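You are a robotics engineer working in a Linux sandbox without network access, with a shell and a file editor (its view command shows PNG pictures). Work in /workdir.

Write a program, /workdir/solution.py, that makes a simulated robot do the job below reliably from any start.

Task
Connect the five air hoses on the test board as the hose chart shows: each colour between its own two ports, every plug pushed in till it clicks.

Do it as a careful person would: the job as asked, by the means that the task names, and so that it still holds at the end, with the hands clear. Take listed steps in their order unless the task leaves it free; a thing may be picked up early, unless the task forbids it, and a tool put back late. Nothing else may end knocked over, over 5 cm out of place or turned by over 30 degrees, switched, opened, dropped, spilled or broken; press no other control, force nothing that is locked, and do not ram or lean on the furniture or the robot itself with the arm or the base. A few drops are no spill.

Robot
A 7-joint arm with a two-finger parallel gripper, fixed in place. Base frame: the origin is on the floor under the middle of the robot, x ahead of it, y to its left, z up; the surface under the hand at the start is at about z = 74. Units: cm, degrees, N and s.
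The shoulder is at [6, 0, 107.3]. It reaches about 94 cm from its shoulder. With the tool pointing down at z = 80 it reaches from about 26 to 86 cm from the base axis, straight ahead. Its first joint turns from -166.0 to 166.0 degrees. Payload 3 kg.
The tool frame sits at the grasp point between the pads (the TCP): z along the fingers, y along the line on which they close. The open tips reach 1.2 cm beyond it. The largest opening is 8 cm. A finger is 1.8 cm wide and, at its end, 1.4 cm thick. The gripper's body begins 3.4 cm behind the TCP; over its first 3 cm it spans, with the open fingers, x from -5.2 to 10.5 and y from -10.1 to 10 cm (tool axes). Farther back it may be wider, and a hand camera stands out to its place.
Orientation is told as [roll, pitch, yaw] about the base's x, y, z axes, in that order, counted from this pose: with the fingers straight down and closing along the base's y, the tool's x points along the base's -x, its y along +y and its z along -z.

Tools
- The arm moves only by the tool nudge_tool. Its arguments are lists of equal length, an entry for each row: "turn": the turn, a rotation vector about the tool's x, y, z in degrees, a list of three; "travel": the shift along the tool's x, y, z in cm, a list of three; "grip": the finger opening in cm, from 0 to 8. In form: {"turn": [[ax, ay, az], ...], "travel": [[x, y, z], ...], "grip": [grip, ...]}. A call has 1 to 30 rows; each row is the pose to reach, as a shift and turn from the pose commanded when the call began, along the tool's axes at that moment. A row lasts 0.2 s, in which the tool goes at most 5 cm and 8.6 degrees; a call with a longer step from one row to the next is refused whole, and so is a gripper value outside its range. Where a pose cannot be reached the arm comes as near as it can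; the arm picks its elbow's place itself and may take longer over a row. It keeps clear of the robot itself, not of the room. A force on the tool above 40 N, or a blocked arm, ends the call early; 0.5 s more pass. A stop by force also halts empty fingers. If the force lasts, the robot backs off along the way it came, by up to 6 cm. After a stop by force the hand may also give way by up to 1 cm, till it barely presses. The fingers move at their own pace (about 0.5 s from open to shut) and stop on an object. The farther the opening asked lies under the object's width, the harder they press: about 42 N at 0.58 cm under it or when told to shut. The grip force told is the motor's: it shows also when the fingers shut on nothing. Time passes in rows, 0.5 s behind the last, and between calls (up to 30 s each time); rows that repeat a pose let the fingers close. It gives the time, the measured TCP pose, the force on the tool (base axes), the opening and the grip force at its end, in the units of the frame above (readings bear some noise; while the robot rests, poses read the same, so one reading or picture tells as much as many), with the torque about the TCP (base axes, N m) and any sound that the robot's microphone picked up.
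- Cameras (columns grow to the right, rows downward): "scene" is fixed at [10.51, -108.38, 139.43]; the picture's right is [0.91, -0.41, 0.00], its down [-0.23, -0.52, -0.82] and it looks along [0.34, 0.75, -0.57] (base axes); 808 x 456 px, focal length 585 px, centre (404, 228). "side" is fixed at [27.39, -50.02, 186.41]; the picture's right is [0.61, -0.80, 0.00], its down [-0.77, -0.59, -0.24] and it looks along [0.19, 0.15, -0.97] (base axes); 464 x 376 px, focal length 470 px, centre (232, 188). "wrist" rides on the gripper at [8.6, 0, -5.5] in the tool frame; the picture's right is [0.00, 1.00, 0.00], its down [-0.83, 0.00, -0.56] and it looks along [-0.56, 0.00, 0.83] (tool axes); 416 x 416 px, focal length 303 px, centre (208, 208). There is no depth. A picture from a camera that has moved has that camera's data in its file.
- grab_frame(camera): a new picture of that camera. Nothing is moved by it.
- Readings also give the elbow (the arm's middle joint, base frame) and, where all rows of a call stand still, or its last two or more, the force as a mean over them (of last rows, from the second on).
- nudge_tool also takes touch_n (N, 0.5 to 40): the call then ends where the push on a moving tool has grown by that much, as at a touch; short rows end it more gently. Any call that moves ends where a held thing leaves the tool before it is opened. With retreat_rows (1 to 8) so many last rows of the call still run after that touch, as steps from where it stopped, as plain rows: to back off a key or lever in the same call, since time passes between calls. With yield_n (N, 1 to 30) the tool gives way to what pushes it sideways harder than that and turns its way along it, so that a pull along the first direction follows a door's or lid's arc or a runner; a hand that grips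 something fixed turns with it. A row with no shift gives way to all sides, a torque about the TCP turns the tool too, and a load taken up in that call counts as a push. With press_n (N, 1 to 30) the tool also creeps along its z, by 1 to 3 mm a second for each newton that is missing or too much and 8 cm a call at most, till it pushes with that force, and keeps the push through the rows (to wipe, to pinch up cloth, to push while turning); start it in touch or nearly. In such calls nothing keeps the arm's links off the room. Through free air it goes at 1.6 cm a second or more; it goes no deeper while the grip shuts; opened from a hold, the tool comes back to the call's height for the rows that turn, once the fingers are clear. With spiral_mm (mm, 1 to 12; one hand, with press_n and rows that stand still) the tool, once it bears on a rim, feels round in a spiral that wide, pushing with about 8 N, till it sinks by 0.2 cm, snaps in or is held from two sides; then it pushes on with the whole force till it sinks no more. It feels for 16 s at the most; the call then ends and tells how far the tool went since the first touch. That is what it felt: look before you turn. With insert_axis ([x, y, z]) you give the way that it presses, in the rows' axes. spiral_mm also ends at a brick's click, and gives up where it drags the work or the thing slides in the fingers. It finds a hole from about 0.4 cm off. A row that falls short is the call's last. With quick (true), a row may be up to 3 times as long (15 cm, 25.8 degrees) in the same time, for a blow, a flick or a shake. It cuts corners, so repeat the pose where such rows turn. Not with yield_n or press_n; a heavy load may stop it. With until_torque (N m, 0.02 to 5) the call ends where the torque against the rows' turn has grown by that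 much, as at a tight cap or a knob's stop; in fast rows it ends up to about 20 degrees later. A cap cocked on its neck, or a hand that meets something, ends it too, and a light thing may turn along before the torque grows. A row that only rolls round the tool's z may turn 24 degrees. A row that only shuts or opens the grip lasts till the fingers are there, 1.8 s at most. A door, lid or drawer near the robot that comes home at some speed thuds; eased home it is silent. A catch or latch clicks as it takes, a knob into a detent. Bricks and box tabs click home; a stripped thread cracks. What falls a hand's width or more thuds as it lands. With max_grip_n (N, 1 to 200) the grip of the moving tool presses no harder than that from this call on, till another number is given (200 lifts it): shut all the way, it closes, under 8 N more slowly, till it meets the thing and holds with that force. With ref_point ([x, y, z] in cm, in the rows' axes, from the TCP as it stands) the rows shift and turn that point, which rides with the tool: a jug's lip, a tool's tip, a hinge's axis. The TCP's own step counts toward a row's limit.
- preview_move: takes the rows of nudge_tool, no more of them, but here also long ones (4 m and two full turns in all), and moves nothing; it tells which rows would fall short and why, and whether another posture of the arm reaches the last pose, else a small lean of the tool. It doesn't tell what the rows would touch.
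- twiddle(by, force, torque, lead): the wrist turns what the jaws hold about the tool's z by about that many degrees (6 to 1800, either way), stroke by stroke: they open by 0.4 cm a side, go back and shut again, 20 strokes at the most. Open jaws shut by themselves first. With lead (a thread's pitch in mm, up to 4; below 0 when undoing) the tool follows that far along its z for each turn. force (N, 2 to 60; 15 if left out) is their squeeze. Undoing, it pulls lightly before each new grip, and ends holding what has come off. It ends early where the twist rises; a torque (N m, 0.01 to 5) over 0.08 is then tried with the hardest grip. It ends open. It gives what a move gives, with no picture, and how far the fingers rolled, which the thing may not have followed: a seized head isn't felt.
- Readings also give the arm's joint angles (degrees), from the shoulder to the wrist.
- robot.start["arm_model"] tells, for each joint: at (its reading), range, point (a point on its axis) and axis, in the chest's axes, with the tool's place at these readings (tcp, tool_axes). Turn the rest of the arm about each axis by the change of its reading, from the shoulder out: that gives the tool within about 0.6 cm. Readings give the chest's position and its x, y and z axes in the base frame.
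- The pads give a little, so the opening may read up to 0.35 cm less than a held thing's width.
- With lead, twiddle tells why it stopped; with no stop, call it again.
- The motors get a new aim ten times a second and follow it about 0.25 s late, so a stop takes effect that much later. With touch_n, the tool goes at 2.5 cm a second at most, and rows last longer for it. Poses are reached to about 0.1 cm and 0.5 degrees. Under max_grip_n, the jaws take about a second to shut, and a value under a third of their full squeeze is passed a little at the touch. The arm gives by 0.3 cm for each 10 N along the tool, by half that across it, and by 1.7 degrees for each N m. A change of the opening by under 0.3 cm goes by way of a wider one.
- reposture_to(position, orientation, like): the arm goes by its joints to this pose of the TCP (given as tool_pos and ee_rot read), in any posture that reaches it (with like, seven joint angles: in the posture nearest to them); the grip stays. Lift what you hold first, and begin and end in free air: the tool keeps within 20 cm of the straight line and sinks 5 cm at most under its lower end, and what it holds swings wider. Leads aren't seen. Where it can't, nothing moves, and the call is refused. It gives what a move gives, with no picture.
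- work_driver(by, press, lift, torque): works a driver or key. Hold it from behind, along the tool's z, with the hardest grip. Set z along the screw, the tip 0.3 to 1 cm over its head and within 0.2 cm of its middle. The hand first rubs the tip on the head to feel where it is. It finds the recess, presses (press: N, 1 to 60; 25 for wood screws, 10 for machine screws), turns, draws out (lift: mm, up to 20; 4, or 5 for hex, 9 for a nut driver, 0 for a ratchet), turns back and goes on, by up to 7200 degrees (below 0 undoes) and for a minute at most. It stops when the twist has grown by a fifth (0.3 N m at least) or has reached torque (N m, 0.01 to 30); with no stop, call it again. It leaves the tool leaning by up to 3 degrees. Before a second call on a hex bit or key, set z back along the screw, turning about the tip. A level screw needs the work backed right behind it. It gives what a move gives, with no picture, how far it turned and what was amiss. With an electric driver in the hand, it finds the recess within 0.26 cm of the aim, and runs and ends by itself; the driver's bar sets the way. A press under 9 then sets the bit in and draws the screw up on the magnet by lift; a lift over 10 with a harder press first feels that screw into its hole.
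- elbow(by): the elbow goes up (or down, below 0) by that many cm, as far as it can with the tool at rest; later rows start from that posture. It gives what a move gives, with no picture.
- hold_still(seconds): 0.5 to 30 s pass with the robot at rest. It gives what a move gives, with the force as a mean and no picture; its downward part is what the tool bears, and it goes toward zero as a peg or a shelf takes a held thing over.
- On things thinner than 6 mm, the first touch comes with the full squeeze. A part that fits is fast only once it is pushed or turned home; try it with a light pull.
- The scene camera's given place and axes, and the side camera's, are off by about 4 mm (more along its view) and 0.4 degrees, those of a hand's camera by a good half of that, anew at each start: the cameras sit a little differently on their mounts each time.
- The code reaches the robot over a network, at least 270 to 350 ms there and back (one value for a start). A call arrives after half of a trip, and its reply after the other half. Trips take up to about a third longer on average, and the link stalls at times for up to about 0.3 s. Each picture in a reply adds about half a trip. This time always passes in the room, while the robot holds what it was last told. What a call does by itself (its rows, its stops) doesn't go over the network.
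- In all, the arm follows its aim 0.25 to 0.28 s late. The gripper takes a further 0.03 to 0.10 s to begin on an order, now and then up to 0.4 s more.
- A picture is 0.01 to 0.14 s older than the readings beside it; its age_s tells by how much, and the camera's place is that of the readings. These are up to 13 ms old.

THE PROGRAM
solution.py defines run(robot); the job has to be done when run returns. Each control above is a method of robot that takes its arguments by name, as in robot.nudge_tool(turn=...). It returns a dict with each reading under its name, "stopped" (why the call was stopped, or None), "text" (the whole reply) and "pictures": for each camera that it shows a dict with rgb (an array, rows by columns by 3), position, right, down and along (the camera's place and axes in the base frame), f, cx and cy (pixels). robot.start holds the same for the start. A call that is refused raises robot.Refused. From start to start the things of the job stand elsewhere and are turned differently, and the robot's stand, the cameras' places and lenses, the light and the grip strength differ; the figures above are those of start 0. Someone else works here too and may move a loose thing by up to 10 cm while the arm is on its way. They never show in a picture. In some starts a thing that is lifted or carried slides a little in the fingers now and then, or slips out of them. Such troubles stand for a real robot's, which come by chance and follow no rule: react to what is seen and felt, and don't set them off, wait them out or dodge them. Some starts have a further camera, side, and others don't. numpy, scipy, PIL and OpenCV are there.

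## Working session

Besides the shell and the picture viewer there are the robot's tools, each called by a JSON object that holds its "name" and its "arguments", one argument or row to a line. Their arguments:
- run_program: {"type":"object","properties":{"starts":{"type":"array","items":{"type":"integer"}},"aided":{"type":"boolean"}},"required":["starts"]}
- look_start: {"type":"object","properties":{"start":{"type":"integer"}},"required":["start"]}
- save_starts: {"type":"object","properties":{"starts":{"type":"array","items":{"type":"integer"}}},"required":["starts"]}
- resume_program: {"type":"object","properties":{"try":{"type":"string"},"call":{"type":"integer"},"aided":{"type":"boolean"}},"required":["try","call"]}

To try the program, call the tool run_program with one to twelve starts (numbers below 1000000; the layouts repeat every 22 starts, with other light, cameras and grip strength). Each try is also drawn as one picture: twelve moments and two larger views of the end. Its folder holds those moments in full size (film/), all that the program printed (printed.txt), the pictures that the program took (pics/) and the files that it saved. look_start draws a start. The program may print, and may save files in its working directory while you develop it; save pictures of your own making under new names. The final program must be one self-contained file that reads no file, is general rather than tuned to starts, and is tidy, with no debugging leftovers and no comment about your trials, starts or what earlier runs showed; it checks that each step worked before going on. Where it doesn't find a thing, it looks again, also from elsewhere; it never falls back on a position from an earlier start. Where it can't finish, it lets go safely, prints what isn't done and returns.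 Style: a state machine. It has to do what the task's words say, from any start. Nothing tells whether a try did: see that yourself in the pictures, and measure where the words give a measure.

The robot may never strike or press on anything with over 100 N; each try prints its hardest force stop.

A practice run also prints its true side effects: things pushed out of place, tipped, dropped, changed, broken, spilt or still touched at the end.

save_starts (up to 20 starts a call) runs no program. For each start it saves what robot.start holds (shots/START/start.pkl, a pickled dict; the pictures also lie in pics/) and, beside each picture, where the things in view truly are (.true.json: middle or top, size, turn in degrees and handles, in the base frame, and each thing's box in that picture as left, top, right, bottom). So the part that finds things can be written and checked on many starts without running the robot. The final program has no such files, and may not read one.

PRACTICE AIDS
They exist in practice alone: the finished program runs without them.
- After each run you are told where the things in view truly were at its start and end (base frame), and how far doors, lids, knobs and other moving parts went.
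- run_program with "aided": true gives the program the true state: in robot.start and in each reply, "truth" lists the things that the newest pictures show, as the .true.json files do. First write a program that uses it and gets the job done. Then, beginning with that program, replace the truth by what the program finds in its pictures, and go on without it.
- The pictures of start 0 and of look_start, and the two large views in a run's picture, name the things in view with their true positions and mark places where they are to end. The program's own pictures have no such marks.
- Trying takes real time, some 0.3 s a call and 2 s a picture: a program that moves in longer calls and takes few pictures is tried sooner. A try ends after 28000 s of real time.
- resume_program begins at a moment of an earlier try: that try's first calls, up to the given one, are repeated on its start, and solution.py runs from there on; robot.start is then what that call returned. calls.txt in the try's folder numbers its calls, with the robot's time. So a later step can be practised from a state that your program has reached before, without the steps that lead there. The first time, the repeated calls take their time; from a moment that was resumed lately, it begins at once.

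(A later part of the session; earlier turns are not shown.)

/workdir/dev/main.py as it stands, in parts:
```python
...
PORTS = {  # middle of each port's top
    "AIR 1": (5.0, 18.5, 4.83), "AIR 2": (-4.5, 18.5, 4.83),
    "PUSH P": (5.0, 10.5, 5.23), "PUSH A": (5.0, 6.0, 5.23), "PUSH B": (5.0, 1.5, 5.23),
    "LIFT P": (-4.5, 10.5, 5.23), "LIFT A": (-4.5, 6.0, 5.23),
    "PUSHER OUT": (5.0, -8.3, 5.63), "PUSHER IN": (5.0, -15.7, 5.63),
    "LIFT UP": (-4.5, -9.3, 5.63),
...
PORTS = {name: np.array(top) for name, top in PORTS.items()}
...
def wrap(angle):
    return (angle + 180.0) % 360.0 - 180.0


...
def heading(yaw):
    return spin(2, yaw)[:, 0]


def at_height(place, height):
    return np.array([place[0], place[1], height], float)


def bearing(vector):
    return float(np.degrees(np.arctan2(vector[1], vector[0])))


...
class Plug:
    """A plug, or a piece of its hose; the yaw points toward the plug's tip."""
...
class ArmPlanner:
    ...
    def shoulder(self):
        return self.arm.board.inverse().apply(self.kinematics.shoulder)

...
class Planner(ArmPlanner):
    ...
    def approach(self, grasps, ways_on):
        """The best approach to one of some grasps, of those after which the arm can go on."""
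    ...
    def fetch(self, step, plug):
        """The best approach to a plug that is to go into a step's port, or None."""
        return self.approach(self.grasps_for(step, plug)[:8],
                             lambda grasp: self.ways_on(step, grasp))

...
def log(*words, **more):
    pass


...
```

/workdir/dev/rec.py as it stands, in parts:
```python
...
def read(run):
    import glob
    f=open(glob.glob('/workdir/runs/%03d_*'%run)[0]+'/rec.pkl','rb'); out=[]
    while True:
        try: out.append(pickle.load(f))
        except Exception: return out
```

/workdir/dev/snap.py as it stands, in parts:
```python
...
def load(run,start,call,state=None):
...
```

{"name": "run_program", "arguments": {
  "starts": [138,139,140,141,142,143,144,145,146,147,148,149],
  "aided": false
}}

```text
start 138: the program ran to its end; ended at 979 s after 326 calls; force stops 0; side effects: none; picture: runs/039_start138/film.png
truly, at the start (base frame, cm): blue air hose middle [67.5, 15.5, 74.4]; blue hose plug middle [57.1, 29.5, 74.6], turned 37.0 degrees; blue hose plug middle [77.9, 1.6, 74.6], turned 37.0 degrees; blue air hose middle [38.6, 52.0, 74.4]; blue hose plug middle [26.4, 64.4, 74.6], turned 45.0 degrees; blue hose plug middle [50.8, 39.6, 74.6], turned 45.0 degrees; red air hose middle [74.7, 23.4, 74.4]; red hose plug middle [62.1, 35.3, 74.6], turned 47.0 degrees; red hose plug middle [87.4, 11.5, 74.6], turned 47.0 degrees; yellow air hose middle [32.6, 50.1, 74.4]; yellow hose plug middle [19.8, 62.0, 74.6], turned 47.0 degrees; yellow hose plug middle [45.3, 38.3, 74.6], turned 47.0 degrees; green air hose middle [44.6, 56.2, 74.4]; green hose plug middle [35.0, 70.7, 74.6], turned 34.0 degrees; green hose plug middle [54.3, 41.7, 74.6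], turned 34.0 degrees; hose chart middle [66.7, 55.2, 87.3], turned -55.0 degrees
truly, at the end (base frame, cm): blue air hose middle [34.2, 39.2, 86.7]; blue hose plug middle [39.3, 33.6, 80.4], turned -47.0 degrees; blue hose plug middle [33.6, 39.2, 80.0], turned 5.0 degrees; blue air hose middle [27.9, 31.2, 88.9]; blue hose plug middle [26.9, 32.6, 80.0], turned -78.0 degrees; blue hose plug middle [32.5, 26.8, 80.4], turned -20.0 degrees; red air hose middle [50.5, 23.9, 83.2]; red hose plug middle [42.5, 30.4, 80.4], turned -107.0 degrees; red hose plug middle [52.5, 20.3, 80.8], turned 136.0 degrees; yellow air hose middle [53.4, 20.4, 87.8]; yellow hose plug middle [57.8, 15.1, 80.8], turned -40.0 degrees; yellow hose plug middle [45.6, 27.2, 80.4], turned 74.0 degrees; green air hose middle [43.2, 18.8, 88.6]; green hose plug middle [46.5, 12.9, 80.8], turned -35.0 degrees; green hose plug middle [35.7, 23.7, 80.4], turned 78.0 degrees
All five hoses are connected.

start 139: the program ran to its end; ended at 1413 s after 444 calls; force stops 0; side effects: none; picture: runs/039_start139/film.png
truly, at the start (base frame, cm): blue air hose middle [51.4, -45.5, 74.4]; blue hose plug middle [50.9, -28.1, 74.6], turned 2.0 degrees; blue hose plug middle [52.0, -62.9, 74.6], turned 2.0 degrees; blue air hose middle [57.7, -8.8, 74.4]; blue hose plug middle [55.7, 8.5, 74.6], turned 7.0 degrees; blue hose plug middle [59.7, -26.1, 74.6], turned 7.0 degrees; red air hose middle [55.4, -47.1, 74.4]; red hose plug middle [55.3, -29.7, 74.6], turned 0.0 degrees; red hose plug middle [55.5, -64.5, 74.6], turned 0.0 degrees; yellow air hose middle [50.4, -4.5, 74.4]; yellow hose plug middle [49.6, 12.9, 74.6], turned 3.0 degrees; yellow hose plug middle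 [51.3, -21.9, 74.6], turned 3.0 degrees; green air hose middle [59.2, 5.1, 74.4]; green hose plug middle [58.5, 22.5, 74.6], turned 2.0 degrees; green hose plug middle [60.0, -12.3, 74.6], turned 2.0 degrees
truly, at the end (base frame, cm): blue air hose middle [41.4, -5.9, 86.2]; blue hose plug middle [41.5, -14.0, 80.4], turned -96.0 degrees; blue hose plug middle [41.5, -6.0, 80.0], turned -31.0 degrees; blue air hose middle [32.7, -8.4, 89.2]; blue hose plug middle [32.0, -14.0, 80.4], turned 113.0 degrees; blue hose plug middle [32.0, -5.9, 80.0], turned 102.0 degrees; red air hose middle [42.7, -28.6, 83.5]; red hose plug middle [41.5, -18.6, 80.4], turned -150.0 degrees; red hose plug middle [41.5, -32.8, 80.8], turned 90.0 degrees; yellow air hose middle [42.5, -33.1, 87.8]; yellow hose plug middle [41.5, -40.1, 80.8], turned -82.0 degrees; yellow hose plug middle [41.5, -23.0, 80.4], turned 29.0 degrees; green air hose middle [33.8, -27.3, 88.5]; green hose plug middle [32.0, -33.8, 80.8], turned -81.0 degrees; green hose plug middle [32.0, -18.5, 80.4], turned 33.0 degrees
LIFT P: cannot get at the blue plug at [19.1 32.8  0.6]
PUSH P: cannot get at the blue plug at [ 8.9 43.5  0.8]
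All five hoses are connected.

start 140: the program ran to its end; ended at 1586 s after 534 calls; force stops 0; side effects: none; picture: runs/039_start140/film.png
truly, at the start (base frame, cm): blue air hose middle [49.9, 53.3, 74.4]; blue hose plug middle [32.8, 56.0, 74.6], turned 83.0 degrees; blue hose plug middle [66.9, 49.2, 74.6], turned 73.0 degrees; blue air hose middle [6.4, 61.0, 74.4]; blue hose plug middle [-11.0, 61.0, 74.6], turned 90.0 degrees; blue hose plug middle [23.9, 61.0, 74.6], turned 90.0 degrees; red air hose middle [61.0, 54.5, 74.4]; red hose plug middle [44.1, 58.9, 74.6], turned 75.0 degrees; red hose plug middle [77.8, 49.9, 74.6], turned 75.0 degrees; yellow air hose middle [9.2, 56.9, 74.4]; yellow hose plug middle [-8.2, 56.6, 74.6], turned 91.0 degrees; yellow hose plug middle [26.6, 57.2, 74.6], turned 91.0 degrees; green air hose middle [5.3, 65.4, 74.4]; green hose plug middle [-12.1, 66.2, 74.6], turned 87.0 degrees; green hose plug middle [22.6, 64.6, 74.6], turned 87.0 degrees
truly, at the end (base frame, cm): blue air hose middle [11.1, 47.5, 86.3]; blue hose plug middle [11.0, 46.5, 80.0], turned -119.0 degrees; blue hose plug middle [19.0, 46.5, 80.4], turned 149.0 degrees; blue air hose middle [12.8, 36.9, 89.0]; blue hose plug middle [19.0, 37.0, 80.4], turned -155.0 degrees; blue hose plug middle [11.0, 37.0, 80.0], turned 140.0 degrees; red air hose middle [35.0, 46.6, 84.4]; red hose plug middle [37.9, 46.5, 80.8], turned 1.0 degrees; red hose plug middle [23.6, 46.5, 80.4], turned 155.0 degrees; yellow air hose middle [37.7, 47.8, 84.2]; yellow hose plug middle [45.1, 46.5, 80.8], turned 7.0 degrees; yellow hose plug middle [28.0, 46.5, 80.4], turned 88.0 degrees; green air hose middle [32.6, 39.3, 88.1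]; green hose plug middle [38.8, 37.0, 80.8], turned 11.0 degrees; green hose plug middle [23.5, 37.0, 80.4], turned 121.0 degrees
All five hoses are connected.

start 141: the program ran to its end; ended at 1061 s after 350 calls; force stops 0; side effects: none; picture: runs/039_start141/film.png
truly, at the start (base frame, cm): blue air hose middle [67.8, 29.7, 74.5]; blue hose plug middle [51.3, 32.2, 74.7], turned 93.0 degrees; blue hose plug middle [82.7, 21.2, 74.6], turned 51.0 degrees; blue air hose middle [29.0, 62.7, 74.4]; blue hose plug middle [16.2, 74.4, 74.6], turned 48.0 degrees; blue hose plug middle [41.9, 51.0, 74.6], turned 48.0 degrees; red air hose middle [63.5, 30.1, 74.4]; red hose plug middle [50.1, 41.0, 74.6], turned 56.0 degrees; red hose plug middle [75.7, 17.7, 74.6], turned 42.0 degrees; yellow air hose middle [29.8, 55.6, 74.4]; yellow hose plug middle [17.1, 67.5, 74.6], turned 47.0 degrees; yellow hose plug middle [42.6, 43.8, 74.6], turned 47.0 degrees; green air hose middle [44.9, 56.6, 74.4]; green hose plug middle [34.1, 70.3, 74.6], turned 39.0 degrees; green hose plug middle [55.7, 43.0, 74.6], turned 39.0 degrees
truly, at the end (base frame, cm): blue air hose middle [26.6, 46.7, 85.8]; blue hose plug middle [32.2, 40.7, 80.4], turned -133.0 degrees; blue hose plug middle [26.6, 46.3, 80.0], turned 74.0 degrees; blue air hose middle [20.8, 38.1, 89.1]; blue hose plug middle [25.5, 33.9, 80.4], turned 160.0 degrees; blue hose plug middle [19.8, 39.6, 80.1], turned 97.0 degrees; red air hose middle [43.5, 31.1, 83.4]; red hose plug middle [45.5, 27.4, 80.8], turned -45.0 degrees; red hose plug middle [35.4, 37.5, 80.4], turned 75.0 degrees; yellow air hose middle [46.3, 27.6, 87.8]; yellow hose plug middle [50.7, 22.1,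 80.8], turned -40.0 degrees; yellow hose plug middle [38.6, 34.3, 80.4], turned 74.0 degrees; green air hose middle [36.4, 26.3, 88.3]; green hose plug middle [28.6, 30.7, 80.4], turned -46.0 degrees; green hose plug middle [39.4, 19.9, 80.8], turned 148.0 degrees
All five hoses are connected.

start 142: the program ran to its end; ended at 1652 s after 536 calls; force stops 0; side effects: none; picture: runs/039_start142/film.png
truly, at the start (base frame, cm): blue air hose middle [56.3, 53.8, 74.4]; blue hose plug middle [39.3, 57.2, 74.6], turned 79.0 degrees; blue hose plug middle [73.4, 50.4, 74.6], turned 79.0 degrees; blue air hose middle [8.1, 60.2, 74.4]; blue hose plug middle [-9.3, 59.6, 74.6], turned 92.0 degrees; blue hose plug middle [25.4, 60.7, 74.7], turned 86.0 degrees; red air hose middle [52.7, 64.4, 74.4]; red hose plug middle [35.7, 68.0, 74.6], turned 78.0 degrees; red hose plug middle [69.7, 60.8, 74.6], turned 78.0 degrees; yellow air hose middle [14.8, 59.3, 74.4]; yellow hose plug middle [-2.2, 55.8, 74.6], turned 101.0 degrees; yellow hose plug middle [31.8, 62.9, 74.6], turned 102.0 degrees; green air hose middle [7.0, 69.6, 74.4]; green hose plug middle [-9.7, 74.3, 74.6], turned 74.0 degrees; green hose plug middle [23.8, 64.9, 74.6], turned 74.0 degrees
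truly, at the end (base frame, cm): blue air hose middle [12.1, 47.0, 87.6]; blue hose plug middle [11.0, 46.5, 80.0], turned -120.0 degrees; blue hose plug middle [19.0, 46.6, 80.4], turned -178.0 degrees; blue air hose middle [12.9, 36.9, 89.1]; blue hose plug middle [19.1, 37.0, 80.4], turned -156.0 degrees; blue hose plug middle [11.0, 37.0, 80.0], turned 140.0 degrees; red air hose middle [30.4, 45.9, 89.4]; red hose plug middle [23.5, 46.5, 80.4], turned 88.0 degrees; red hose plug middle [37.8, 46.5, 80.8], turned -3.0 degrees; yellow air hose middle [37.5, 45.4, 88.6]; yellow hose plug middle [45.2, 46.5, 80.8], turned -27.0 degrees; yellow hose plug middle [28.0, 46.5, 80.4], turned 90.0 degrees; green air hose middle [32.9, 38.4, 88.2]; green hose plug middle [38.8, 37.0, 80.8], turned -173.0 degrees; green hose plug middle [23.5, 37.0, 80.4], turned -28.0 degrees
LIFT UP: the arm stopped short: stopped in row 4: the held thing left the tool; the commanded pose is now the measured one
LIFT UP: the arm stopped short: stopped in row 4: the held thing left the tool; the commanded pose is now the measured one
All five hoses are connected.

start 143: the program ran to its end; ended at 994 s after 323 calls; force stops 0; side effects: none; picture: runs/039_start143/film.png
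truly, at the start (base frame, cm): blue air hose middle [51.6, -49.9, 74.4]; blue hose plug middle [51.5, -32.5, 74.6], turned 0.0 degrees; blue hose plug middle [51.7, -67.3, 74.6], turned 0.0 degrees; blue air hose middle [64.7, -12.6, 74.4]; blue hose plug middle [66.4, 4.7, 74.6], turned -6.0 degrees; blue hose plug middle [62.9, -29.9, 74.6], turned -6.0 degrees; red air hose middle [57.8, -50.9, 74.4]; red hose plug middle [58.9, -33.6, 74.6], turned -4.0 degrees; red hose plug middle [56.8, -68.3, 74.6], turned -4.0 degrees; yellow air hose middle [52.1, -7.9, 74.4]; yellow hose plug middle [50.1, 9.4, 74.6], turned 7.0 degrees; yellow hose plug middle [54.2, -25.1, 74.6], turned 7.0 degrees; green air hose middle [60.6, 0.4, 74.4]; green hose plug middle [59.9, 17.8, 74.6], turned 2.0 degrees; green hose plug middle [61.3, -17.0, 74.6], turned 2.0 degrees
truly, at the end (base frame, cm): blue air hose middle [41.9, -6.3, 86.7]; blue hose plug middle [41.6, -14.0, 80.4], turned -106.0 degrees; blue hose plug middle [41.5, -6.0, 80.0], turned -40.0 degrees; blue air hose middle [32.6, -7.8, 89.0]; blue hose plug middle [32.0, -14.0, 80.4], turned 113.0 degrees; blue hose plug middle [32.1, -5.9, 80.0], turned 68.0 degrees; red air hose middle [42.7, -28.7, 83.3]; red hose plug middle [41.5, -32.8, 80.8], turned -89.0 degrees; red hose plug middle [41.5, -18.6, 80.4], turned 11.0 degrees; yellow air hose middle [42.3, -33.2, 87.9]; yellow hose plug middle [41.5, -40.1, 80.8], turned -86.0 degrees; yellow hose plug middle [41.5, -23.0, 80.4], turned 28.0 degrees; green air hose middle [34.1, -27.5, 88.2]; green hose plug middle [32.0, -33.8, 80.8], turned -79.0 degrees; green hose plug middle [32.0, -18.5, 80.4], turned 31.0 degrees
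All five hoses are connected.

start 144: the program ran to its end; ended at 1244 s after 445 calls; force stops 0; side effects: none; picture: runs/039_start144/film.png
truly, at the start (base frame, cm): blue air hose middle [68.7, 11.8, 74.4]; blue hose plug middle [59.0, 26.2, 74.6], turned 34.0 degrees; blue hose plug middle [78.4, -2.7, 74.6], turned 34.0 degrees; blue air hose middle [40.7, 51.2, 74.4]; blue hose plug middle [28.3, 63.3, 74.6], turned 46.0 degrees; blue hose plug middle [53.2, 39.0, 74.6], turned 46.0 degrees; red air hose middle [74.4, 19.8, 74.4]; red hose plug middle [63.2, 33.1, 74.6], turned 40.0 degrees; red hose plug middle [85.7, 6.5, 74.6], turned 40.0 degrees; yellow air hose middle [40.8, 42.8, 74.4]; yellow hose plug middle [27.6, 54.2, 74.6], turned 49.0 degrees; yellow hose plug middle [53.9, 31.4, 74.6], turned 49.0 degrees; green air hose middle [50.6, 49.3, 74.4]; green hose plug middle [37.0, 60.2, 74.6], turned 51.0 degrees; green hose plug middle [64.2, 38.5, 74.6], turned 51.0 degrees
truly, at the end (base frame, cm): blue air hose middle [27.7, 30.3, 89.0]; blue hose plug middle [26.8, 32.5, 80.0], turned -84.0 degrees; blue hose plug middle [32.5, 26.8, 80.4], turned -24.0 degrees; blue air hose middle [35.3, 35.8, 89.2]; blue hose plug middle [33.6, 39.2, 80.0], turned -165.0 degrees; blue hose plug middle [39.2, 33.6, 80.4], turned 106.0 degrees; red air hose middle [50.5, 24.1, 83.3]; red hose plug middle [52.5, 20.3, 80.8], turned -40.0 degrees; red hose plug middle [42.5, 30.3, 80.4], turned 78.0 degrees; yellow air hose middle [53.4, 20.4, 88.2]; yellow hose plug middle [57.7, 15.0, 80.8], turned -38.0 degrees; yellow hose plug middle [45.6, 27.2, 80.4], turned 110.0 degrees; green air hose middle [42.5, 18.6,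 89.0]; green hose plug middle [46.5, 12.9, 80.8], turned -63.0 degrees; green hose plug middle [35.8, 23.7, 80.4], turned 76.0 degrees
LIFT P: the arm stopped short: stopped in row 5: the held thing left the tool; the commanded pose is now the measured one
LIFT P: the arm stopped short: stopped in row 3: the held thing left the tool; the commanded pose is now the measured one
AIR 1: the arm stopped short: stopped in row 3: the held thing left the tool; the commanded pose is now the measured one
PUSH A: cannot get at the red plug at [ 18.9 -26.9   0.9]
All five hoses are connected.

start 145: the program ran to its end; ended at 1530 s after 512 calls; force stops 0; side effects: none; picture: runs/039_start145/film.png
truly, at the start (base frame, cm): blue air hose middle [51.1, -47.8, 74.4]; blue hose plug middle [50.7, -30.4, 74.6], turned 1.0 degrees; blue hose plug middle [51.5, -65.2, 74.6], turned 1.0 degrees; blue air hose middle [54.7, -4.7, 74.4]; blue hose plug middle [55.4, 12.7, 74.6], turned -2.0 degrees; blue hose plug middle [54.1, -22.1, 74.6], turned -2.0 degrees; red air hose middle [63.2, -43.0, 74.4]; red hose plug middle [59.7, -26.0, 74.6], turned 12.0 degrees; red hose plug middle [66.7, -60.0, 74.6], turned 12.0 degrees; yellow air hose middle [50.4, -0.4, 74.4]; yellow hose plug middle [50.8, 17.0, 74.6], turned -1.0 degrees; yellow hose plug middle [50.1, -17.8, 74.6], turned -1.0 degrees; green air hose middle [61.5, -1.4, 74.4]; green hose plug middle [63.8, 15.8, 74.6], turned -8.0 degrees; green hose plug middle [59.2, -18.7, 74.6], turned -8.0 degrees
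truly, at the end (base frame, cm): blue air hose middle [42.5, -6.1, 84.5]; blue hose plug middle [41.5, -14.0, 80.4], turned -90.0 degrees; blue hose plug middle [41.5, -6.0, 80.0], turned -41.0 degrees; blue air hose middle [32.3, -8.3, 89.2]; blue hose plug middle [32.0, -6.0, 80.0], turned -75.0 degrees; blue hose plug middle [32.0, -14.0, 80.4], turned -62.0 degrees; red air hose middle [42.8, -28.4, 82.8]; red hose plug middle [41.5, -18.6, 80.4], turned -115.0 degrees; red hose plug middle [41.5, -32.8, 80.8], turned 91.0 degrees; yellow air hose middle [42.4, -33.2, 87.8]; yellow hose plug middle [41.5, -40.2, 80.8], turned -85.0 degrees; yellow hose plug middle [41.5, -23.0, 80.4], turned 27.0 degrees; green air hose middle [34.6, -28.6, 86.2]; green hose plug middle [32.0, -18.5, 80.4], turned -151.0 degrees; green hose plug middle [32.0, -33.8, 80.8], turned 101.0 degrees
PUSH P: cannot get at the blue plug at [22.  31.2  0.6]
PUSH P: cannot get at the blue plug at [21.4 30.4  0.6]
All five hoses are connected.

start 146: the program ran to its end; ended at 1501 s after 529 calls; force stops 0; side effects: none; picture: runs/039_start146/film.png
truly, at the start (base frame, cm): blue air hose middle [57.3, 51.1, 74.5]; blue hose plug middle [42.9, 60.4, 74.7], turned 42.0 degrees; blue hose plug middle [73.7, 46.3, 74.6], turned 82.0 degrees; blue air hose middle [9.9, 59.7, 74.4]; blue hose plug middle [-7.5, 59.9, 74.6], turned 89.0 degrees; blue hose plug middle [27.3, 59.5, 74.6], turned 89.0 degrees; red air hose middle [51.2, 54.4, 74.4]; red hose plug middle [34.2, 57.7, 74.6], turned 79.0 degrees; red hose plug middle [68.4, 52.0, 74.6], turned 86.0 degrees; yellow air hose middle [9.1, 54.4, 74.4]; yellow hose plug middle [-8.3, 53.4, 74.6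], turned 93.0 degrees; yellow hose plug middle [26.4, 55.4, 74.6], turned 93.0 degrees; green air hose middle [1.5, 65.1, 74.4]; green hose plug middle [-15.5, 61.1, 74.6], turned 103.0 degrees; green hose plug middle [18.4, 69.0, 74.6], turned 103.0 degrees
truly, at the end (base frame, cm): blue air hose middle [11.5, 47.7, 87.2]; blue hose plug middle [11.0, 46.5, 80.0], turned 175.0 degrees; blue hose plug middle [18.9, 46.5, 80.4], turned -113.0 degrees; blue air hose middle [12.8, 37.2, 88.9]; blue hose plug middle [11.0, 37.0, 80.0], turned -40.0 degrees; blue hose plug middle [19.0, 37.0, 80.4], turned 8.0 degrees; red air hose middle [30.8, 46.8, 89.3]; red hose plug middle [37.8, 46.5, 80.8], turned -14.0 degrees; red hose plug middle [23.5, 46.5, 80.4], turned 87.0 degrees; yellow air hose middle [38.1, 47.5, 87.8]; yellow hose plug middle [45.2, 46.5, 80.8], turned 16.0 degrees; yellow hose plug middle [28.0, 46.5, 80.4], turned 118.0 degrees; green air hose middle [32.5, 39.3, 88.3]; green hose plug middle [38.8, 37.0, 80.8], turned 10.0 degrees; green hose plug middle [23.5, 37.1, 80.4], turned 120.0 degrees
PUSHER OUT: the arm stopped short: stopped in row 3: the held thing left the tool; the commanded pose is now the measured one
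PUSHER OUT: the arm stopped short: stopped in row 3: the held thing left the tool; the commanded pose is now the measured one
PUSH P: cannot get at the blue plug at [17.5 37.1  0.6]
PUSH P: cannot get at the blue plug at [17.6 37.1  0.6]
PUSH P: cannot get at the blue plug at [17.5 37.1  0.6]
All five hoses are connected.

start 147: the program ran to its end; ended at 1090 s after 355 calls; force stops 0; side effects: none; picture: runs/039_start147/film.png
truly, at the start (base frame, cm): blue air hose middle [53.9, 52.3, 74.4]; blue hose plug middle [36.8, 55.5, 74.6], turned 80.0 degrees; blue hose plug middle [71.1, 49.2, 74.6], turned 80.0 degrees; blue air hose middle [8.4, 56.9, 74.4]; blue hose plug middle [-9.0, 58.6, 74.6], turned 84.0 degrees; blue hose plug middle [25.7, 55.2, 74.6], turned 84.0 degrees; red air hose middle [45.1, 65.2, 74.4]; red hose plug middle [28.0, 62.2, 74.6], turned 100.0 degrees; red hose plug middle [62.3, 68.1, 74.6], turned 100.0 degrees; yellow air hose middle [0.1, 54.3, 74.4]; yellow hose plug middle [-17.2, 53.2, 74.6], turned 93.0 degrees; yellow hose plug middle [17.5, 55.3, 74.6], turned 93.0 degrees; green air hose middle [3.4, 64.1, 74.4]; green hose plug middle [-14.0, 62.9, 74.6], turned 94.0 degrees; green hose plug middle [20.8, 65.4, 74.6], turned 94.0 degrees; hose chart middle [29.7, 78.5, 87.3], turned -2.0 degrees
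truly, at the end (base frame, cm): blue air hose middle [6.5, 46.6, 86.4]; blue hose plug middle [14.0, 46.5, 80.4], turned 17.0 degrees; blue hose plug middle [6.0, 46.5, 80.0], turned 60.0 degrees; blue air hose middle [7.8, 37.5, 89.0]; blue hose plug middle [14.0, 37.0, 80.4], turned -165.0 degrees; blue hose plug middle [6.0, 37.1, 80.0], turned 140.0 degrees; red air hose middle [28.4, 47.8, 83.2]; red hose plug middle [32.8, 46.5, 80.8], turned 14.0 degrees; red hose plug middle [18.5, 46.5, 80.4], turned 151.0 degrees; yellow air hose middle [33.2, 47.3, 87.8]; yellow hose plug middle [40.2, 46.5, 80.8], turned 4.0 degrees; yellow hose plug middle [23.0, 46.5, 80.4], turned 118.0 degrees; green air hose middle [27.3, 39.1, 88.1]; green hose plug middle [33.8, 37.0, 80.8], turned 9.0 degrees; green hose plug middle [18.5, 37.0, 80.4], turned 120.0 degrees
All five hoses are connected.

start 148: the program ran to its end; ended at 1303 s after 402 calls; force stops 0; side effects: none; picture: runs/039_start148/film.png
truly, at the start (base frame, cm): blue air hose middle [47.5, -59.7, 74.4]; blue hose plug middle [51.0, -42.6, 74.6], turned -11.0 degrees; blue hose plug middle [44.0, -76.7, 74.6], turned -11.0 degrees; blue air hose middle [55.2, -15.0, 74.4]; blue hose plug middle [55.8, 2.4, 74.6], turned -2.0 degrees; blue hose plug middle [54.6, -32.4, 74.6], turned -2.0 degrees; red air hose middle [53.1, -57.1, 74.4]; red hose plug middle [57.8, -40.3, 74.6], turned -16.0 degrees; red hose plug middle [48.4, -73.8, 74.6], turned -16.0 degrees; yellow air hose middle [52.4, -7.1, 74.4]; yellow hose plug middle [53.3, 10.3, 74.6], turned -3.0 degrees; yellow hose plug middle [51.4, -24.4, 74.6], turned -3.0 degrees; green air hose middle [62.2, -16.0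, 74.4]; green hose plug middle [64.6, 1.2, 74.6], turned -8.0 degrees; green hose plug middle [59.9, -33.3, 74.6], turned -8.0 degrees
truly, at the end (base frame, cm): blue air hose middle [41.6, -16.6, 86.5]; blue hose plug middle [41.5, -24.0, 80.4], turned -77.0 degrees; blue hose plug middle [41.5, -16.0, 80.0], turned -30.0 degrees; blue air hose middle [32.3, -18.0, 89.2]; blue hose plug middle [32.0, -24.0, 80.4], turned 121.0 degrees; blue hose plug middle [32.0, -16.0, 80.0], turned 74.0 degrees; red air hose middle [42.7, -38.8, 83.8]; red hose plug middle [41.5, -28.5, 80.4], turned -150.0 degrees; red hose plug middle [41.5, -42.8, 80.8], turned 91.0 degrees; yellow air hose middle [42.3, -43.2, 87.8]; yellow hose plug middle [41.5, -33.0, 80.4], turned -151.0 degrees; yellow hose plug middle [41.5, -50.2, 80.8], turned 95.0 degrees; green air hose middle [34.2, -37.6, 88.2]; green hose plug middle [32.0, -43.8, 80.8], turned -79.0 degrees; green hose plug middle [32.0, -28.5, 80.4], turned 32.0 degrees
PUSH P: cannot get at the blue plug at [19.7 37.6  0.6]
All five hoses are connected.

start 149: the program ran to its end; ended at 1029 s after 346 calls; force stops 0; side effects: none; picture: runs/039_start149/film.png
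truly, at the start (base frame, cm): blue air hose middle [74.7, 26.5, 74.4]; blue hose plug middle [61.1, 37.4, 74.6], turned 51.0 degrees; blue hose plug middle [88.2, 15.6, 74.6], turned 51.0 degrees; blue air hose middle [46.4, 53.2, 74.4]; blue hose plug middle [38.3, 68.7, 74.6], turned 27.0 degrees; blue hose plug middle [54.4, 37.8, 74.6], turned 27.0 degrees; red air hose middle [75.1, 15.1, 74.4]; red hose plug middle [63.4, 27.9, 74.6], turned 42.0 degrees; red hose plug middle [86.9, 2.3, 74.6], turned 42.0 degrees; yellow air hose middle [39.1, 48.4, 74.4]; yellow hose plug middle [27.5, 61.4, 74.6], turned 42.0 degrees; yellow hose plug middle [50.6, 35.4, 74.6], turned 42.0 degrees; green air hose middle [37.2, 58.9, 74.4]; green hose plug middle [25.0, 71.3, 74.6], turned 45.0 degrees; green hose plug middle [49.4, 46.4, 74.7], turned 45.0 degrees
truly, at the end (base frame, cm): blue air hose middle [34.2, 39.3, 86.5]; blue hose plug middle [39.3, 33.7, 80.4], turned -49.0 degrees; blue hose plug middle [33.6, 39.2, 80.0], turned 15.0 degrees; blue air hose middle [28.1, 31.5, 89.0]; blue hose plug middle [26.9, 32.6, 80.0], turned -83.0 degrees; blue hose plug middle [32.5, 26.9, 80.4], turned -22.0 degrees; red air hose middle [50.2, 24.2, 83.5]; red hose plug middle [52.5, 20.3, 80.8], turned -42.0 degrees; red hose plug middle [42.4, 30.3, 80.4], turned 44.0 degrees; yellow air hose middle [53.4, 20.5, 87.9]; yellow hose plug middle [57.7, 15.1, 80.8], turned -40.0 degrees; yellow hose plug middle [45.6, 27.2, 80.4], turned 87.0 degrees; green air hose middle [43.6, 18.9, 88.3]; green hose plug middle [46.5, 12.9, 80.8], turned -35.0 degrees; green hose plug middle [35.7, 23.7, 80.4], turned 75.0 degrees
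PUSH A: the fingers do not hold the plug's body
All five hoses are connected.
```

```bash
cd /workdir/dev; export OMP_NUM_THREADS=1; for s in 139 140 145 146 148; do echo "== $s"; sed -n '/PUSHER OUT/,$p' ../runs/039_start$s/log.txt | grep "  plan\|SETBACK\|  close\|  grasp\|  lay\|in the way" | sed 's/np.float64//g; s/ plug at//g; s/\([0-9]\.[0-9][0-9]\)[0-9]*/\1/g' | cut -c1-150 | awk '/blue/{f=1} f' | awk '/yellow/{exit} 1' | head -42; done
```

```text
== 139
[253]   plan ['blue [ 15.5 -38.2   0.6]'] ('blue [ 15.5 -38.2   0.6]', (-3.1), (5.0)) []
[258]   close [ 15.48 -38.26   0.65] -89.0 0.0 0.97 0.0 True
[258]   grasp 8.33 0.0 0 55.0 [-0.45  0.    0.96] [ 0. -1.  0.] 3.2
[265]   lay blue [19.1 41.   0.9] 13.75
[282]   plan ['blue [18.9 38.   0.6]'] ('blue [18.9 38.   0.6]', (-4.8), (3.33)) ['blue [ 9.4 43.6  0.6]']
[287]   close [18.83 37.98  0.65] 15.1 0.0 0.95 0.0 True
[287]   grasp 3.33 0.0 0 75.0 [-0.45  0.    0.9 ] [ 0. -1.  0.] 3.2
[302]   plan ['blue [ 9.  43.8  0.6]'] ('blue [ 9.  43.8  0.6]', (-2.8), (3.33)) ['blue [15.8 41.6  0.6]']
[307]   close [ 8.95 43.79  0.88] 54.8 11.7 0.95 0.0 True
[307]   grasp 1.66 0.0 0 60.0 [-0.45  0.    0.96] [ 0. -1.  0.] 3.2
[322]   plan ['blue [13.8 40.8  0.8]'] ('blue [13.8 40.8  0.8]', (-1.0), (3.33)) ['blue [21.4 38.   0.6]']
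[327]   close [13.74 40.79  0.89] 38.4 12.1 0.95 0.0 True
[327]   grasp 3.33 0.0 0 75.0 [-0.45  0.    0.9 ] [ 0. -1.  0.] 3.2
[342]   plan ['blue [ 9.  43.6  0.8]'] ('blue [ 9.  43.6  0.8]', (6.6), (3.33)) []
[348]   close [ 8.92 43.55  0.81] 56.6 7.9 0.95 0.0 True
[349] SETBACK cannot get at the blue [ 8.9 43.5  0.8]
[360]   plan ['blue [ 8.9 43.5  0.8]'] ('blue [ 8.9 43.5  0.8]', (5.2), (8.33)) []
[366]   close [ 8.87 43.55  0.86] 57.8 10.6 0.96 0.0 True
[366]   grasp 8.33 0.0 0 55.0 [-0.45  0.    0.96] [ 0. -1.  0.] 3.2
[387]   plan ['red [ 11.  -33.9   1. ]'] ('red [ 11.  -33.9   1. ]', (-7.5), (1.66)) []
[393]   close [ 10.99 -33.92   0.91] -61.6 13.4 0.94 0.0 True
[393]   grasp 0.0 0.0 0 46.0 [-0.45  0.    0.75] [ 0. -1.  0.] 3.2
== 140
[240]   plan ['blue [14.4 -3.3  0.6]', 'blue [  7.8 -37.2   0.6]'] ('blue [14.4 -3.3  0.6]', (-8.8), (3.33)) ['blue [12.  40.   0.6]']
[245]   close [14.44 -3.4   0.65] 81.9 0.0 0.94 0.0 True
[245]   grasp 3.33 0.0 0 75.0 [-0.45  0.    0.9 ] [ 0. -1.  0.] 3.2
[268]   plan ['blue [20.8  6.8  0.6]', 'blue [12.1 40.2  0.6]'] ('blue [12.1 40.2  0.6]', (-9.3), (1.66)) []
[273]   close [12.03 40.08  0.65] 99.4 0.0 0.93 0.0 False
[273]   grasp 1.66 0.0 0 42.0 [-0.45  0.    0.96] [ 0. -1.  0.] 3.2
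[281]   lay blue [19.1 41.   0.9] 13.75
[298]   plan ['blue [17.2 40.1  0.6]'] ('blue [17.2 40.1  0.6]', (5.3), (8.33)) []
[303]   close [17.12 40.06  0.8 ] 27.8 1.5 0.97 0.0 True
[303]   grasp 8.33 0.0 0 55.0 [-0.45  0.    0.96] [ 0. -1.  0.] 3.2
[332]   plan ['red [ 14.1 -34.1   0.9]'] ('red [ 14.1 -34.1   0.9]', (-3.1), (6.33)) ['red [ -3.7 -32.3   0.6]']
[337]   close [ 14.08 -34.09   0.92] -56.9 13.7 0.95 0.0 True
[337]   grasp 6.33 0.0 12 75.0 [-0.45  0.    0.9 ] [ 0. -1.  0.] 3.2
[352]   plan ['red [ -2.  -31.9   0.9]'] ('red [ -2.  -31.9   0.9]', (-9.0), (1.66)) ['red [  2.8 -33.7   0.6]']
[357]   close [ -1.95 -31.93   1.08] -157.7 20.4 0.96 0.0 True
[357]   grasp 1.66 0.0 0 60.0 [-0.45  0.    0.96] [ 0. -1.  0.] 3.2
[372]   plan ['red [  2.1 -32.8   1.7]'] ('red [  2.1 -32.8   1.7]', (7.7), (20.0)) []
[377]   close [  2.18 -32.89   1.6 ] -106.3 36.2 0.92 0.0 True
[377]   grasp 20.0 0.0 0 46.0 [-0.45  0.    0.75] [ 0. -1.  0.] 3.2
== 145
[213]   plan ['blue [14.2 -6.   0.6]', 'blue [ 14.9 -40.5   0.6]'] ('blue [ 14.9 -40.5   0.6]', (-2.3), (6.66)) []
[219]   close [ 14.96 -40.52   0.65] -89.8 0.0 0.95 0.0 True
[219]   grasp 6.66 0.0 0 50.0 [-0.45  0.    0.96] [ 0. -1.  0.] 3.2
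[225]   lay blue [20.1 40.3  0.9] 16.25
[242]   plan ['blue [20.  37.7  0.6]'] ('blue [20.  37.7  0.6]', (-6.4), (3.33)) ['blue [29.  27.2  0.6]']
[247]   close [19.97 37.68  0.65] 17.9 0.0 0.95 0.0 True
[247]   grasp 3.33 0.0 0 75.0 [-0.45  0.    0.9 ] [ 0. -1.  0.] 3.2
[263]   plan ['blue [22.  31.1  0.9]'] ('blue [22.  31.1  0.9]', (-0.0), (8.33)) []
[268]   close [22.01 31.19  0.65] -3.0 0.0 0.95 0.0 True
[269] SETBACK cannot get at the blue [22.  31.2  0.6]
[279]   plan ['blue [22.  31.2  0.6]'] ('blue [22.  31.2  0.6]', (3.2), (11.33)) ['blue [29.  27.2  0.6]']
[285]   close [22.01 31.18  0.65] -3.1 0.0 0.95 0.0 True
[285]   grasp 3.33 0.0 0 75.0 [-0.45  0.    0.9 ] [ 0. -1.  0.] 3.2
[300]   plan ['blue [21.4 30.3  0.8]'] ('blue [21.4 30.3  0.8]', (1.8), (8.33)) []
[306]   close [21.42 30.4   0.65] -2.7 0.0 0.95 0.0 True
[307] SETBACK cannot get at the blue [21.4 30.4  0.6]
[317]   plan ['blue [21.4 30.4  0.6]'] ('blue [21.4 30.4  0.6]', (13.2), (17.66)) ['blue [29.  27.2  0.6]']
[322]   close [21.42 30.4   0.65] -2.8 0.0 0.95 0.0 True
[322]   grasp 1.66 0.0 0 60.0 [-0.45  0.    0.96] [ 0. -1.  0.] 3.2
[341]   plan ['blue [21.6 29.9  0.9]'] ('blue [21.6 29.9  0.9]', (11.9), (17.66)) ['blue [29.  27.2  0.6]']
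[346]   close [21.56 29.99  0.65] -8.3 0.0 0.93 0.0 True
[346]   grasp 1.66 0.0 0 60.0 [-0.45  0.    0.96] [ 0. -1.  0.] 3.2
[361]   plan ['blue [25.  20.8  0.8]'] ('blue [25.  20.8  0.8]', (-6.9), (0.0)) []
[366]   close [25.08 20.94  0.65] -31.3 0.0 0.96 0.0 True
[366]   grasp 1.66 0.0 0 42.0 [-0.45  0.    0.96] [ 0. -1.  0.] 3.2
[386]   plan ['red [ 28.  -10.8   0.9]'] None []
[401]   plan ['red [ 27.9 -10.9   0.9]'] None []
[422]   plan ['red [ 28.  -10.8   0.6]'] None []
[439]   close [ 22.77 -14.42   2.79] 35.7 23.3 0.0 6.70 True
[439]   grasp 9.9 0.0 0 77.0 [0.  0.  0.2] [-0.  1. -0.] 3.2
[455]   plan ['red [ -4.1 -33.7   1.1]'] ('red [ -4.1 -33.7   1.1]', (-12.2), (0.0)) []
[460]   close [ -4.1  -33.7    1.13] -112.6 20.3 0.97 0.0 True
[460]   grasp 0.0 0.0 0 46.0 [-0.45  0.    0.75] [ 0. -1.  0.] 3.2
== 146
[295]   plan ['blue [ 20.1 -13.7   0.6]', 'blue [  5.6 -45.1   0.6]'] ('blue [ 20.1 -13.7   0.6]', (-5.5), (1.66)) []
[301]   close [ 20.15 -13.65   0.65] 68.8 0.0 0.97 0.0 True
[301]   grasp 1.66 0.0 0 42.0 [-0.45  0.    0.96] [ 0. -1.  0.] 3.2
[307]   lay blue [19.1 41.   0.9] 13.75
[324]   plan ['blue [17.5 37.1  0.9]'] ('blue [17.5 37.1  0.9]', (-0.5), (8.33)) []
[329]   close [17.54 37.1   0.65] 9.7 0.0 0.96 0.0 True
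[330] SETBACK cannot get at the blue [17.5 37.1  0.6]
[340]   plan ['blue [17.5 37.1  0.6]'] ('blue [17.5 37.1  0.6]', (6.6), (8.33)) []
[346]   close [17.56 37.13  0.65] 10.2 0.0 0.96 0.0 True
[347] SETBACK cannot get at the blue [17.6 37.1  0.6]
[357]   plan ['blue [17.6 37.1  0.6]'] ('blue [17.6 37.1  0.6]', (14.9), (17.66)) ['blue [30.5 18.5  0.6]']
[363]   close [17.53 37.13  0.65] 10.0 0.0 0.96 0.0 True
[364] SETBACK cannot get at the blue [17.5 37.1  0.6]
[375]   plan ['blue [17.5 37.1  0.6]'] None []
[390]   plan ['blue [17.5 37.1  0.6]'] None []
[413]   plan ['blue [17.5 37.1  0.6]'] None []
[432]   close [10.41 35.53  1.72] 17.5 18.5 0.0 8.70 True
[432]   grasp 8.9 0.0 0 81.0 [0.  0.  0.2] [ 0. -1.  0.] 3.2
[447]   plan ['blue [24.9 24.3  0.6]'] ('blue [24.9 24.3  0.6]', (-1.6), (1.66)) []
[452]   close [25.02 24.32  0.65] -26.0 0.0 0.96 0.0 True
[452]   grasp 6.66 0.0 0 50.0 [-0.45  0.    0.96] [ 0. -1.  0.] 3.2
[472]   plan ['red [  9.8 -32.6   1.5]'] ('red [  9.8 -32.6   1.5]', (-8.2), (0.0)) []
[477]   close [  9.87 -32.71   1.4 ] -43.6 29.6 0.95 0.0 True
[477]   grasp 0.0 0.0 0 46.0 [-0.45  0.    0.75] [ 0. -1.  0.] 3.2
== 148
[239]   plan ['blue [14.4 -8.2  0.6]', 'blue [  7.5 -42.    0.6]'] ('blue [  7.5 -42.    0.6]', (0.4), (1.66)) ['blue [12.  40.   0.6]']
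[244]   close [  7.58 -42.09   0.65] -102.6 0.0 0.96 0.0 True
[244]   grasp 1.66 0.0 0 60.0 [-0.45  0.    0.96] [ 0. -1.  0.] 3.2
[266]   plan ['blue [21.2  7.2  0.6]', 'blue [11.6 40.1  0.6]'] ('blue [11.6 40.1  0.6]', (-8.8), (1.66)) []
[271]   close [11.61 40.12  0.65] 95.6 0.0 0.95 0.0 True
[271]   grasp 1.66 0.0 0 42.0 [-0.45  0.    0.96] [ 0. -1.  0.] 3.2
[277]   lay blue [19.1 41.   0.9] 13.75
[294]   plan ['blue [19.7 37.6  0.6]'] ('blue [19.7 37.6  0.6]', (4.2), (1.66)) []
[299]   close [19.74 37.56  0.65] 17.3 0.0 0.97 0.0 True
[300] SETBACK cannot get at the blue [19.7 37.6  0.6]
[310]   plan ['blue [19.7 37.6  0.6]'] ('blue [19.7 37.6  0.6]', (4.4), (1.66)) []
[315]   close [19.75 37.53  0.65] 17.3 0.0 0.96 0.0 True
[315]   grasp 1.66 0.0 0 42.0 [-0.45  0.    0.96] [ 0. -1.  0.] 3.2
[345]   plan ['red [ 17.5 -32.4   0.9]'] ('red [ 17.5 -32.4   0.9]', (9.2), (8.33)) []
[350]   close [ 17.53 -32.49   0.87] -48.7 11.0 0.96 0.0 True
[350]   grasp 8.33 0.0 0 55.0 [-0.45  0.    0.96] [ 0. -1.  0.] 3.2
```

```bash
cd /workdir/dev; export OMP_NUM_THREADS=1; cat > t55.py <<'E'
import snap,sys,re,time,glob
from main import *
from multiprocessing import Pool
def one(d):
    run,s=map(int,re.findall(r'(\d+)_start(\d+)',d)[0])
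    t=open(d+'/log.txt').read()
    m=re.search(r'\[(\d+)\] == inspect \S+ PUSH P',t)
    J=snap.load(run,s,int(m[1]),'inspect'); P=J.planner; st=J.step; top=PORTS['AIR 1']
    real=J.approach.grasp.plug; P.loose=[p for p in P.loose if p.colour!='blue']; J.room.hoses['blue'][:]=False
    out=['%d L%d sh(%d,%d) land b%d y%d d%d '%(s,s%22,*P.shoulder[:2],bearing(real.place-top),real.yaw,np.linalg.norm((real.place-top)[:2]))]
    for dy in (-38,-15):
        row=''
        for b in range(10,101,10):
            pl=P.fetch(st,Plug('blue',at_height(top+24*heading(b),.65),b+dy,0))
            row+=' .. ' if not pl else ' pp ' if pl.grasp.pinches else '%3d '%pl.cost
        out.append(row)
    return '%-36s%s |%s'%tuple(out)
if __name__=='__main__':
    print(' '*36+''.join('%3d '%b for b in range(10,101,10)))
    with Pool(2) as p:
        for r in p.imap(one,sorted(glob.glob('/workdir/runs/039_start*'))+['/workdir/runs/036_start%d'%s for s in (112,113,114,115)]+['/workdir/runs/035_start%d'%s for s in (110,111,129,130,131)]): print(r,flush=True)
E
time python t55.py
```

```text
                                     10  20  30  40  50  60  70  80  90 100 
138 L6 sh(-42,10) land b60 y28 d24   -1  -2  -2   0   1   0   2   4  ..  ..  | -5  -5   0   0   1  -1   0   7  ..  .. 
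139 L7 sh(-30,24) land b54 y15 d23   ..  ..   3  ..  ..  ..  ..  ..  ..  ..  | ..  ..  ..  ..   5   6  ..  ..  ..  .. 
140 L8 sh(-41,23) land b60 y29 d24   ..  ..  ..   1   3   5  ..  ..  ..  ..  | ..  ..  ..  -1   0   0   0   5  ..  .. 
141 L9 sh(-42,0) land b62 y26 d22    ..  -1   0  -1  -1  -3   1  -1  ..  ..  | ..  ..  -1   0  -3  -2  -2   7  ..  .. 
142 L10 sh(-41,23) land b60 y18 d24  -2   0  -1   0   3   4  ..  ..  ..  ..  | -2   0   1  -1   0   0   0   5  ..  .. 
143 L11 sh(-30,24) land b71 y55 d27  -5  -2   2  ..  ..  ..  ..  ..  ..  ..  | -2  ..  ..  ..   6   6  11   5  ..  .. 
144 L12 sh(-42,10) land b58 y17 d22  -1  -2  -2   0   0   0   1   4  ..  ..  | -5  -5  -1   0   1  -1   0   8  ..  .. 
145 L13 sh(-30,24) land b51 y18 d24  -5  -2   2  ..  ..  ..  ..  ..  ..  ..  | -2  ..  ..  ..   6   9  ..  ..  ..  .. 
146 L14 sh(-41,23) land b56 y9 d22   -2   1   0   0   3   5  ..  ..  ..  ..  | -2   1   2  -1   0   0   0   5  ..  .. 
147 L15 sh(-41,18) land b58 y20 d23   0  -1   4   0   1   5   9  ..  ..  ..  | -4   1   1  -2   0   0   0   8  ..  .. 
148 L16 sh(-30,34) land b52 y17 d24   2   6  ..  ..  ..   4   2  10  ..  ..  | ..   3   2   1   2   2   3   4  ..  .. 
149 L17 sh(-42,10) land b62 y22 d23  -1  -2  -2   0   1   0   2   4  ..  ..  | -5  -5   0   0   1  -1  -1   7  ..  .. 
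112 L2 sh(-30,19) land b54 y16 d22   -6  -4   0   3  ..  ..  10  12  ..  ..  | -2   3  ..  ..  ..  ..   5   4  ..  .. 
113 L3 sh(-42,-9) land b48 y19 d26   -1  -2   0   0  -2  -1  -2   0  ..  ..  | ..   2  -1  -5  -3  -1  -3   5  ..  .. 
114 L4 sh(-42,20) land b63 y21 d23   ..  ..  ..  -1   1   3   6   9  ..  ..  | ..  ..  ..  -1   0   0   0   3  ..  .. 
115 L5 sh(-41,18) land b61 y-3 d20    0  -1   4   0   1   4   9  ..  ..  ..  | -4   1   1  -2   0   0   0   8  ..  .. 
110 L0 sh(-30,29) land b61 y33 d25   -2   2  ..  ..  ..  ..  ..  ..  ..  ..  | 10  ..   6   6  ..  ..  ..   4  ..  .. 
111 L1 sh(-42,0) land b38 y-22 d16   -1  -1   0  -1  -1   0   1  -1  ..  ..  | -5  -6  -2   0   0  -2  -2   7  ..  .. 
129 L19 sh(-41,23) land b65 y28 d23  -2   0   0   1   3   5  ..  ..  ..  ..  | -2   1   2  -1   0   0   0   5  ..  .. 
130 L20 sh(-41,18) land b64 y41 d27   0  -1   4   0   1   5   9  ..  ..  ..  | -4   1   1  -2   0   0   0   8  ..  .. 
131 L21 sh(-42,0) land b79 y51 d25    0  -1   0  -1  -1   0   1   0  ..  ..  | -5  -6  -2   0   0  -2  -1   7  ..  .. 
real	1m24.530s
user	2m40.865s
sys	0m0.255s
```

```bash
cd /workdir/dev; export OMP_NUM_THREADS=1; cat > t56.py <<'E'
import re,glob,sys,numpy as np,collections
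from main import PORTS,wrap,bearing
out=collections.defaultdict(list)
for d in sorted(sum([glob.glob('/workdir/runs/%03d_start*'%int(r)) for r in sys.argv[1:]],[])):
    step=None; lay={}
    try: f=open(d+'/log.txt')
    except OSError: continue
    for l in f:
        m=re.search(r'== \w+ [\d.]+ (.*)',l)
        if m: step=m[1]
        m=re.search(r'lay (\w+) plug at \[(.*?)\] (\S+)',l)
        if m and step in PORTS:
            p=np.array(m[2].split(),float); b=bearing(p-PORTS[step]); roll=(float(m[3])-b)/.52; lay[m[1]]=(step,round(b+.27*roll),round(roll))
        m=re.search(r'plan \[\'(\w+) plug at \[(.*?)\]\'\]',l)
        if m and m[1] in lay and step in('PUSH P','AIR 2','LIFT A','PUSH A','PUSH B'): first=np.array(m[2].split(),float)
        m=re.search(r'close \[(.*?)\] (\S+) (\S+) \S+ 0.0 ',l)
        if m and step in('PUSH P','AIR 2','LIFT A','PUSH A','PUSH B'):
            c={'AIR 2':'blue','PUSH P':'blue','LIFT A':'green','PUSH A':'red','PUSH B':'yellow'}[step]
            if c in lay:
                s,t,r=lay.pop(c); v=np.array(m[1].split(),float)-PORTS[s]
                out[s,t,5*round(r/5)].append((bearing(v)-t,wrap(float(m[2])-t),np.linalg.norm(v[:2]),float(m[3])))
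for k,v in sorted(out.items()):
    v=np.array(v); print(k,len(v),'db,dyaw,dist,pitch',np.median(v,0).round(),'model',round(-.27*k[2]),round(.25*k[2]),' '.join('%d/%d/%d'%tuple(x[:3]) for x in v[:22]) if k[0] in('AIR 1','PUSHER OUT') else v.std(0).round())
E
python t56.py 26 27 28 29 30 35 36 37 39
```

```text
('AIR 1', 35, -85) 22 db,dyaw,dist,pitch [ 24. -15.  24.   0.] model 23 -21 19/-19/22 28/-13/23 26/-39/20 18/-14/24 27/-13/23 22/-24/23 16/-8/25 9/-36/21 25/2/26 50/28/20 18/-1/26 26/-2/25 20/-17/23 19/-19/23 25/-7/24 27/-8/22 25/-17/24 23/-19/22 21/-25/22 23/-15/23 17/-17/24 27/-12/23
('AIR 1', 35, -75) 4 db,dyaw,dist,pitch [ 21. -11.  26.   0.] model 20 -19 12/-15/26 25/-6/24 36/21/27 17/-17/24
('AIR 1', 42, -90) 1 db,dyaw,dist,pitch [29. -6. 24.  0.] model 24 -22 28/-6/23
('AIR 1', 42, -80) 2 db,dyaw,dist,pitch [  8. -39.  21.   3.] model 22 -20 -3/-63/16 20/-14/24
('AIR 1', 48, -70) 14 db,dyaw,dist,pitch [ 17. -14.  25.   0.] model 19 -18 13/-13/25 14/-3/26 38/-46/14 23/-12/24 17/-16/24 17/-5/26 17/-9/25 13/-15/25 -1/-40/22 18/-22/23 16/-21/24 17/-21/23 16/-6/27 31/3/25
('AIR 1', 88, -20) 1 db,dyaw,dist,pitch [-34. -54.  26.  20.] model 5 -5 -33/-54/25
('LIFT P', 10, -75) 1 db,dyaw,dist,pitch [ 13. -16.  25.  20.] model 20 -19 [0. 0. 0. 0.]
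('LIFT P', 18, -65) 2 db,dyaw,dist,pitch [12. -9. 26.  9.] model 18 -16 [1. 8. 1. 3.]
('LIFT P', 25, -60) 34 db,dyaw,dist,pitch [12. -8. 27. 14.] model 16 -15 [1. 4. 1. 4.]
('LIFT P', 32, -55) 6 db,dyaw,dist,pitch [ 10. -11.  26.  15.] model 15 -14 [ 1. 17.  0.  3.]
('LIFT UP', -135, -15) 2 db,dyaw,dist,pitch [40. 50. 26. 13.] model 4 -4 [3. 7. 0. 6.]
('LIFT UP', -92, 20) 43 db,dyaw,dist,pitch [-4.  3. 28. 17.] model -5 5 [ 4. 15.  1.  4.]
('PUSHER IN', -92, 25) 14 db,dyaw,dist,pitch [-7.  2. 28. 12.] model -7 6 [3. 7. 1. 6.]
('PUSHER IN', -78, 35) 26 db,dyaw,dist,pitch [-10.   2.  27.  14.] model -9 9 [ 2. 14.  1.  6.]
('PUSHER OUT', -72, 50) 1 db,dyaw,dist,pitch [-9.  3. 26. 29.] model -14 12 -9/2/26
('PUSHER OUT', -66, 55) 4 db,dyaw,dist,pitch [-11.   5.  26.  17.] model -15 14 -11/10/26 -12/4/26 -10/3/27 -10/4/26
('PUSHER OUT', -66, 75) 2 db,dyaw,dist,pitch [-1. 55. 20.  5.] model -20 19 -1/54/19 0/55/19
('PUSHER OUT', -60, 60) 3 db,dyaw,dist,pitch [-48. -52.  27.  20.] model -16 15 -48/-51/27 3/19/27 -49/-52/26
('PUSHER OUT', -54, 50) 2 db,dyaw,dist,pitch [-15.  -2.  27.  11.] model -14 12 -14/0/26 -15/-5/27
('PUSHER OUT', -54, 65) 14 db,dyaw,dist,pitch [-15.  11.  26.  18.] model -18 16 -33/-25/27 -21/-7/27 3/35/24 -14/0/27 -17/15/23 -31/-22/27 -12/15/25 -12/2/26 -14/0/26 -14/11/25 -21/41/19 10/52/22 -24/10/24 -14/13/25
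('PUSHER OUT', -48, 70) 17 db,dyaw,dist,pitch [-15.  -1.  27.  11.] model -19 18 -24/-9/27 -13/-2/27 -15/5/26 -24/-9/26 -15/1/26 -14/1/26 8/37/24 -45/-34/25 17/46/25 -23/-9/27 -14/5/26 -20/-7/27 -12/-1/27 -4/19/25 -22/-8/27 31/68/22 -14/0/27
```

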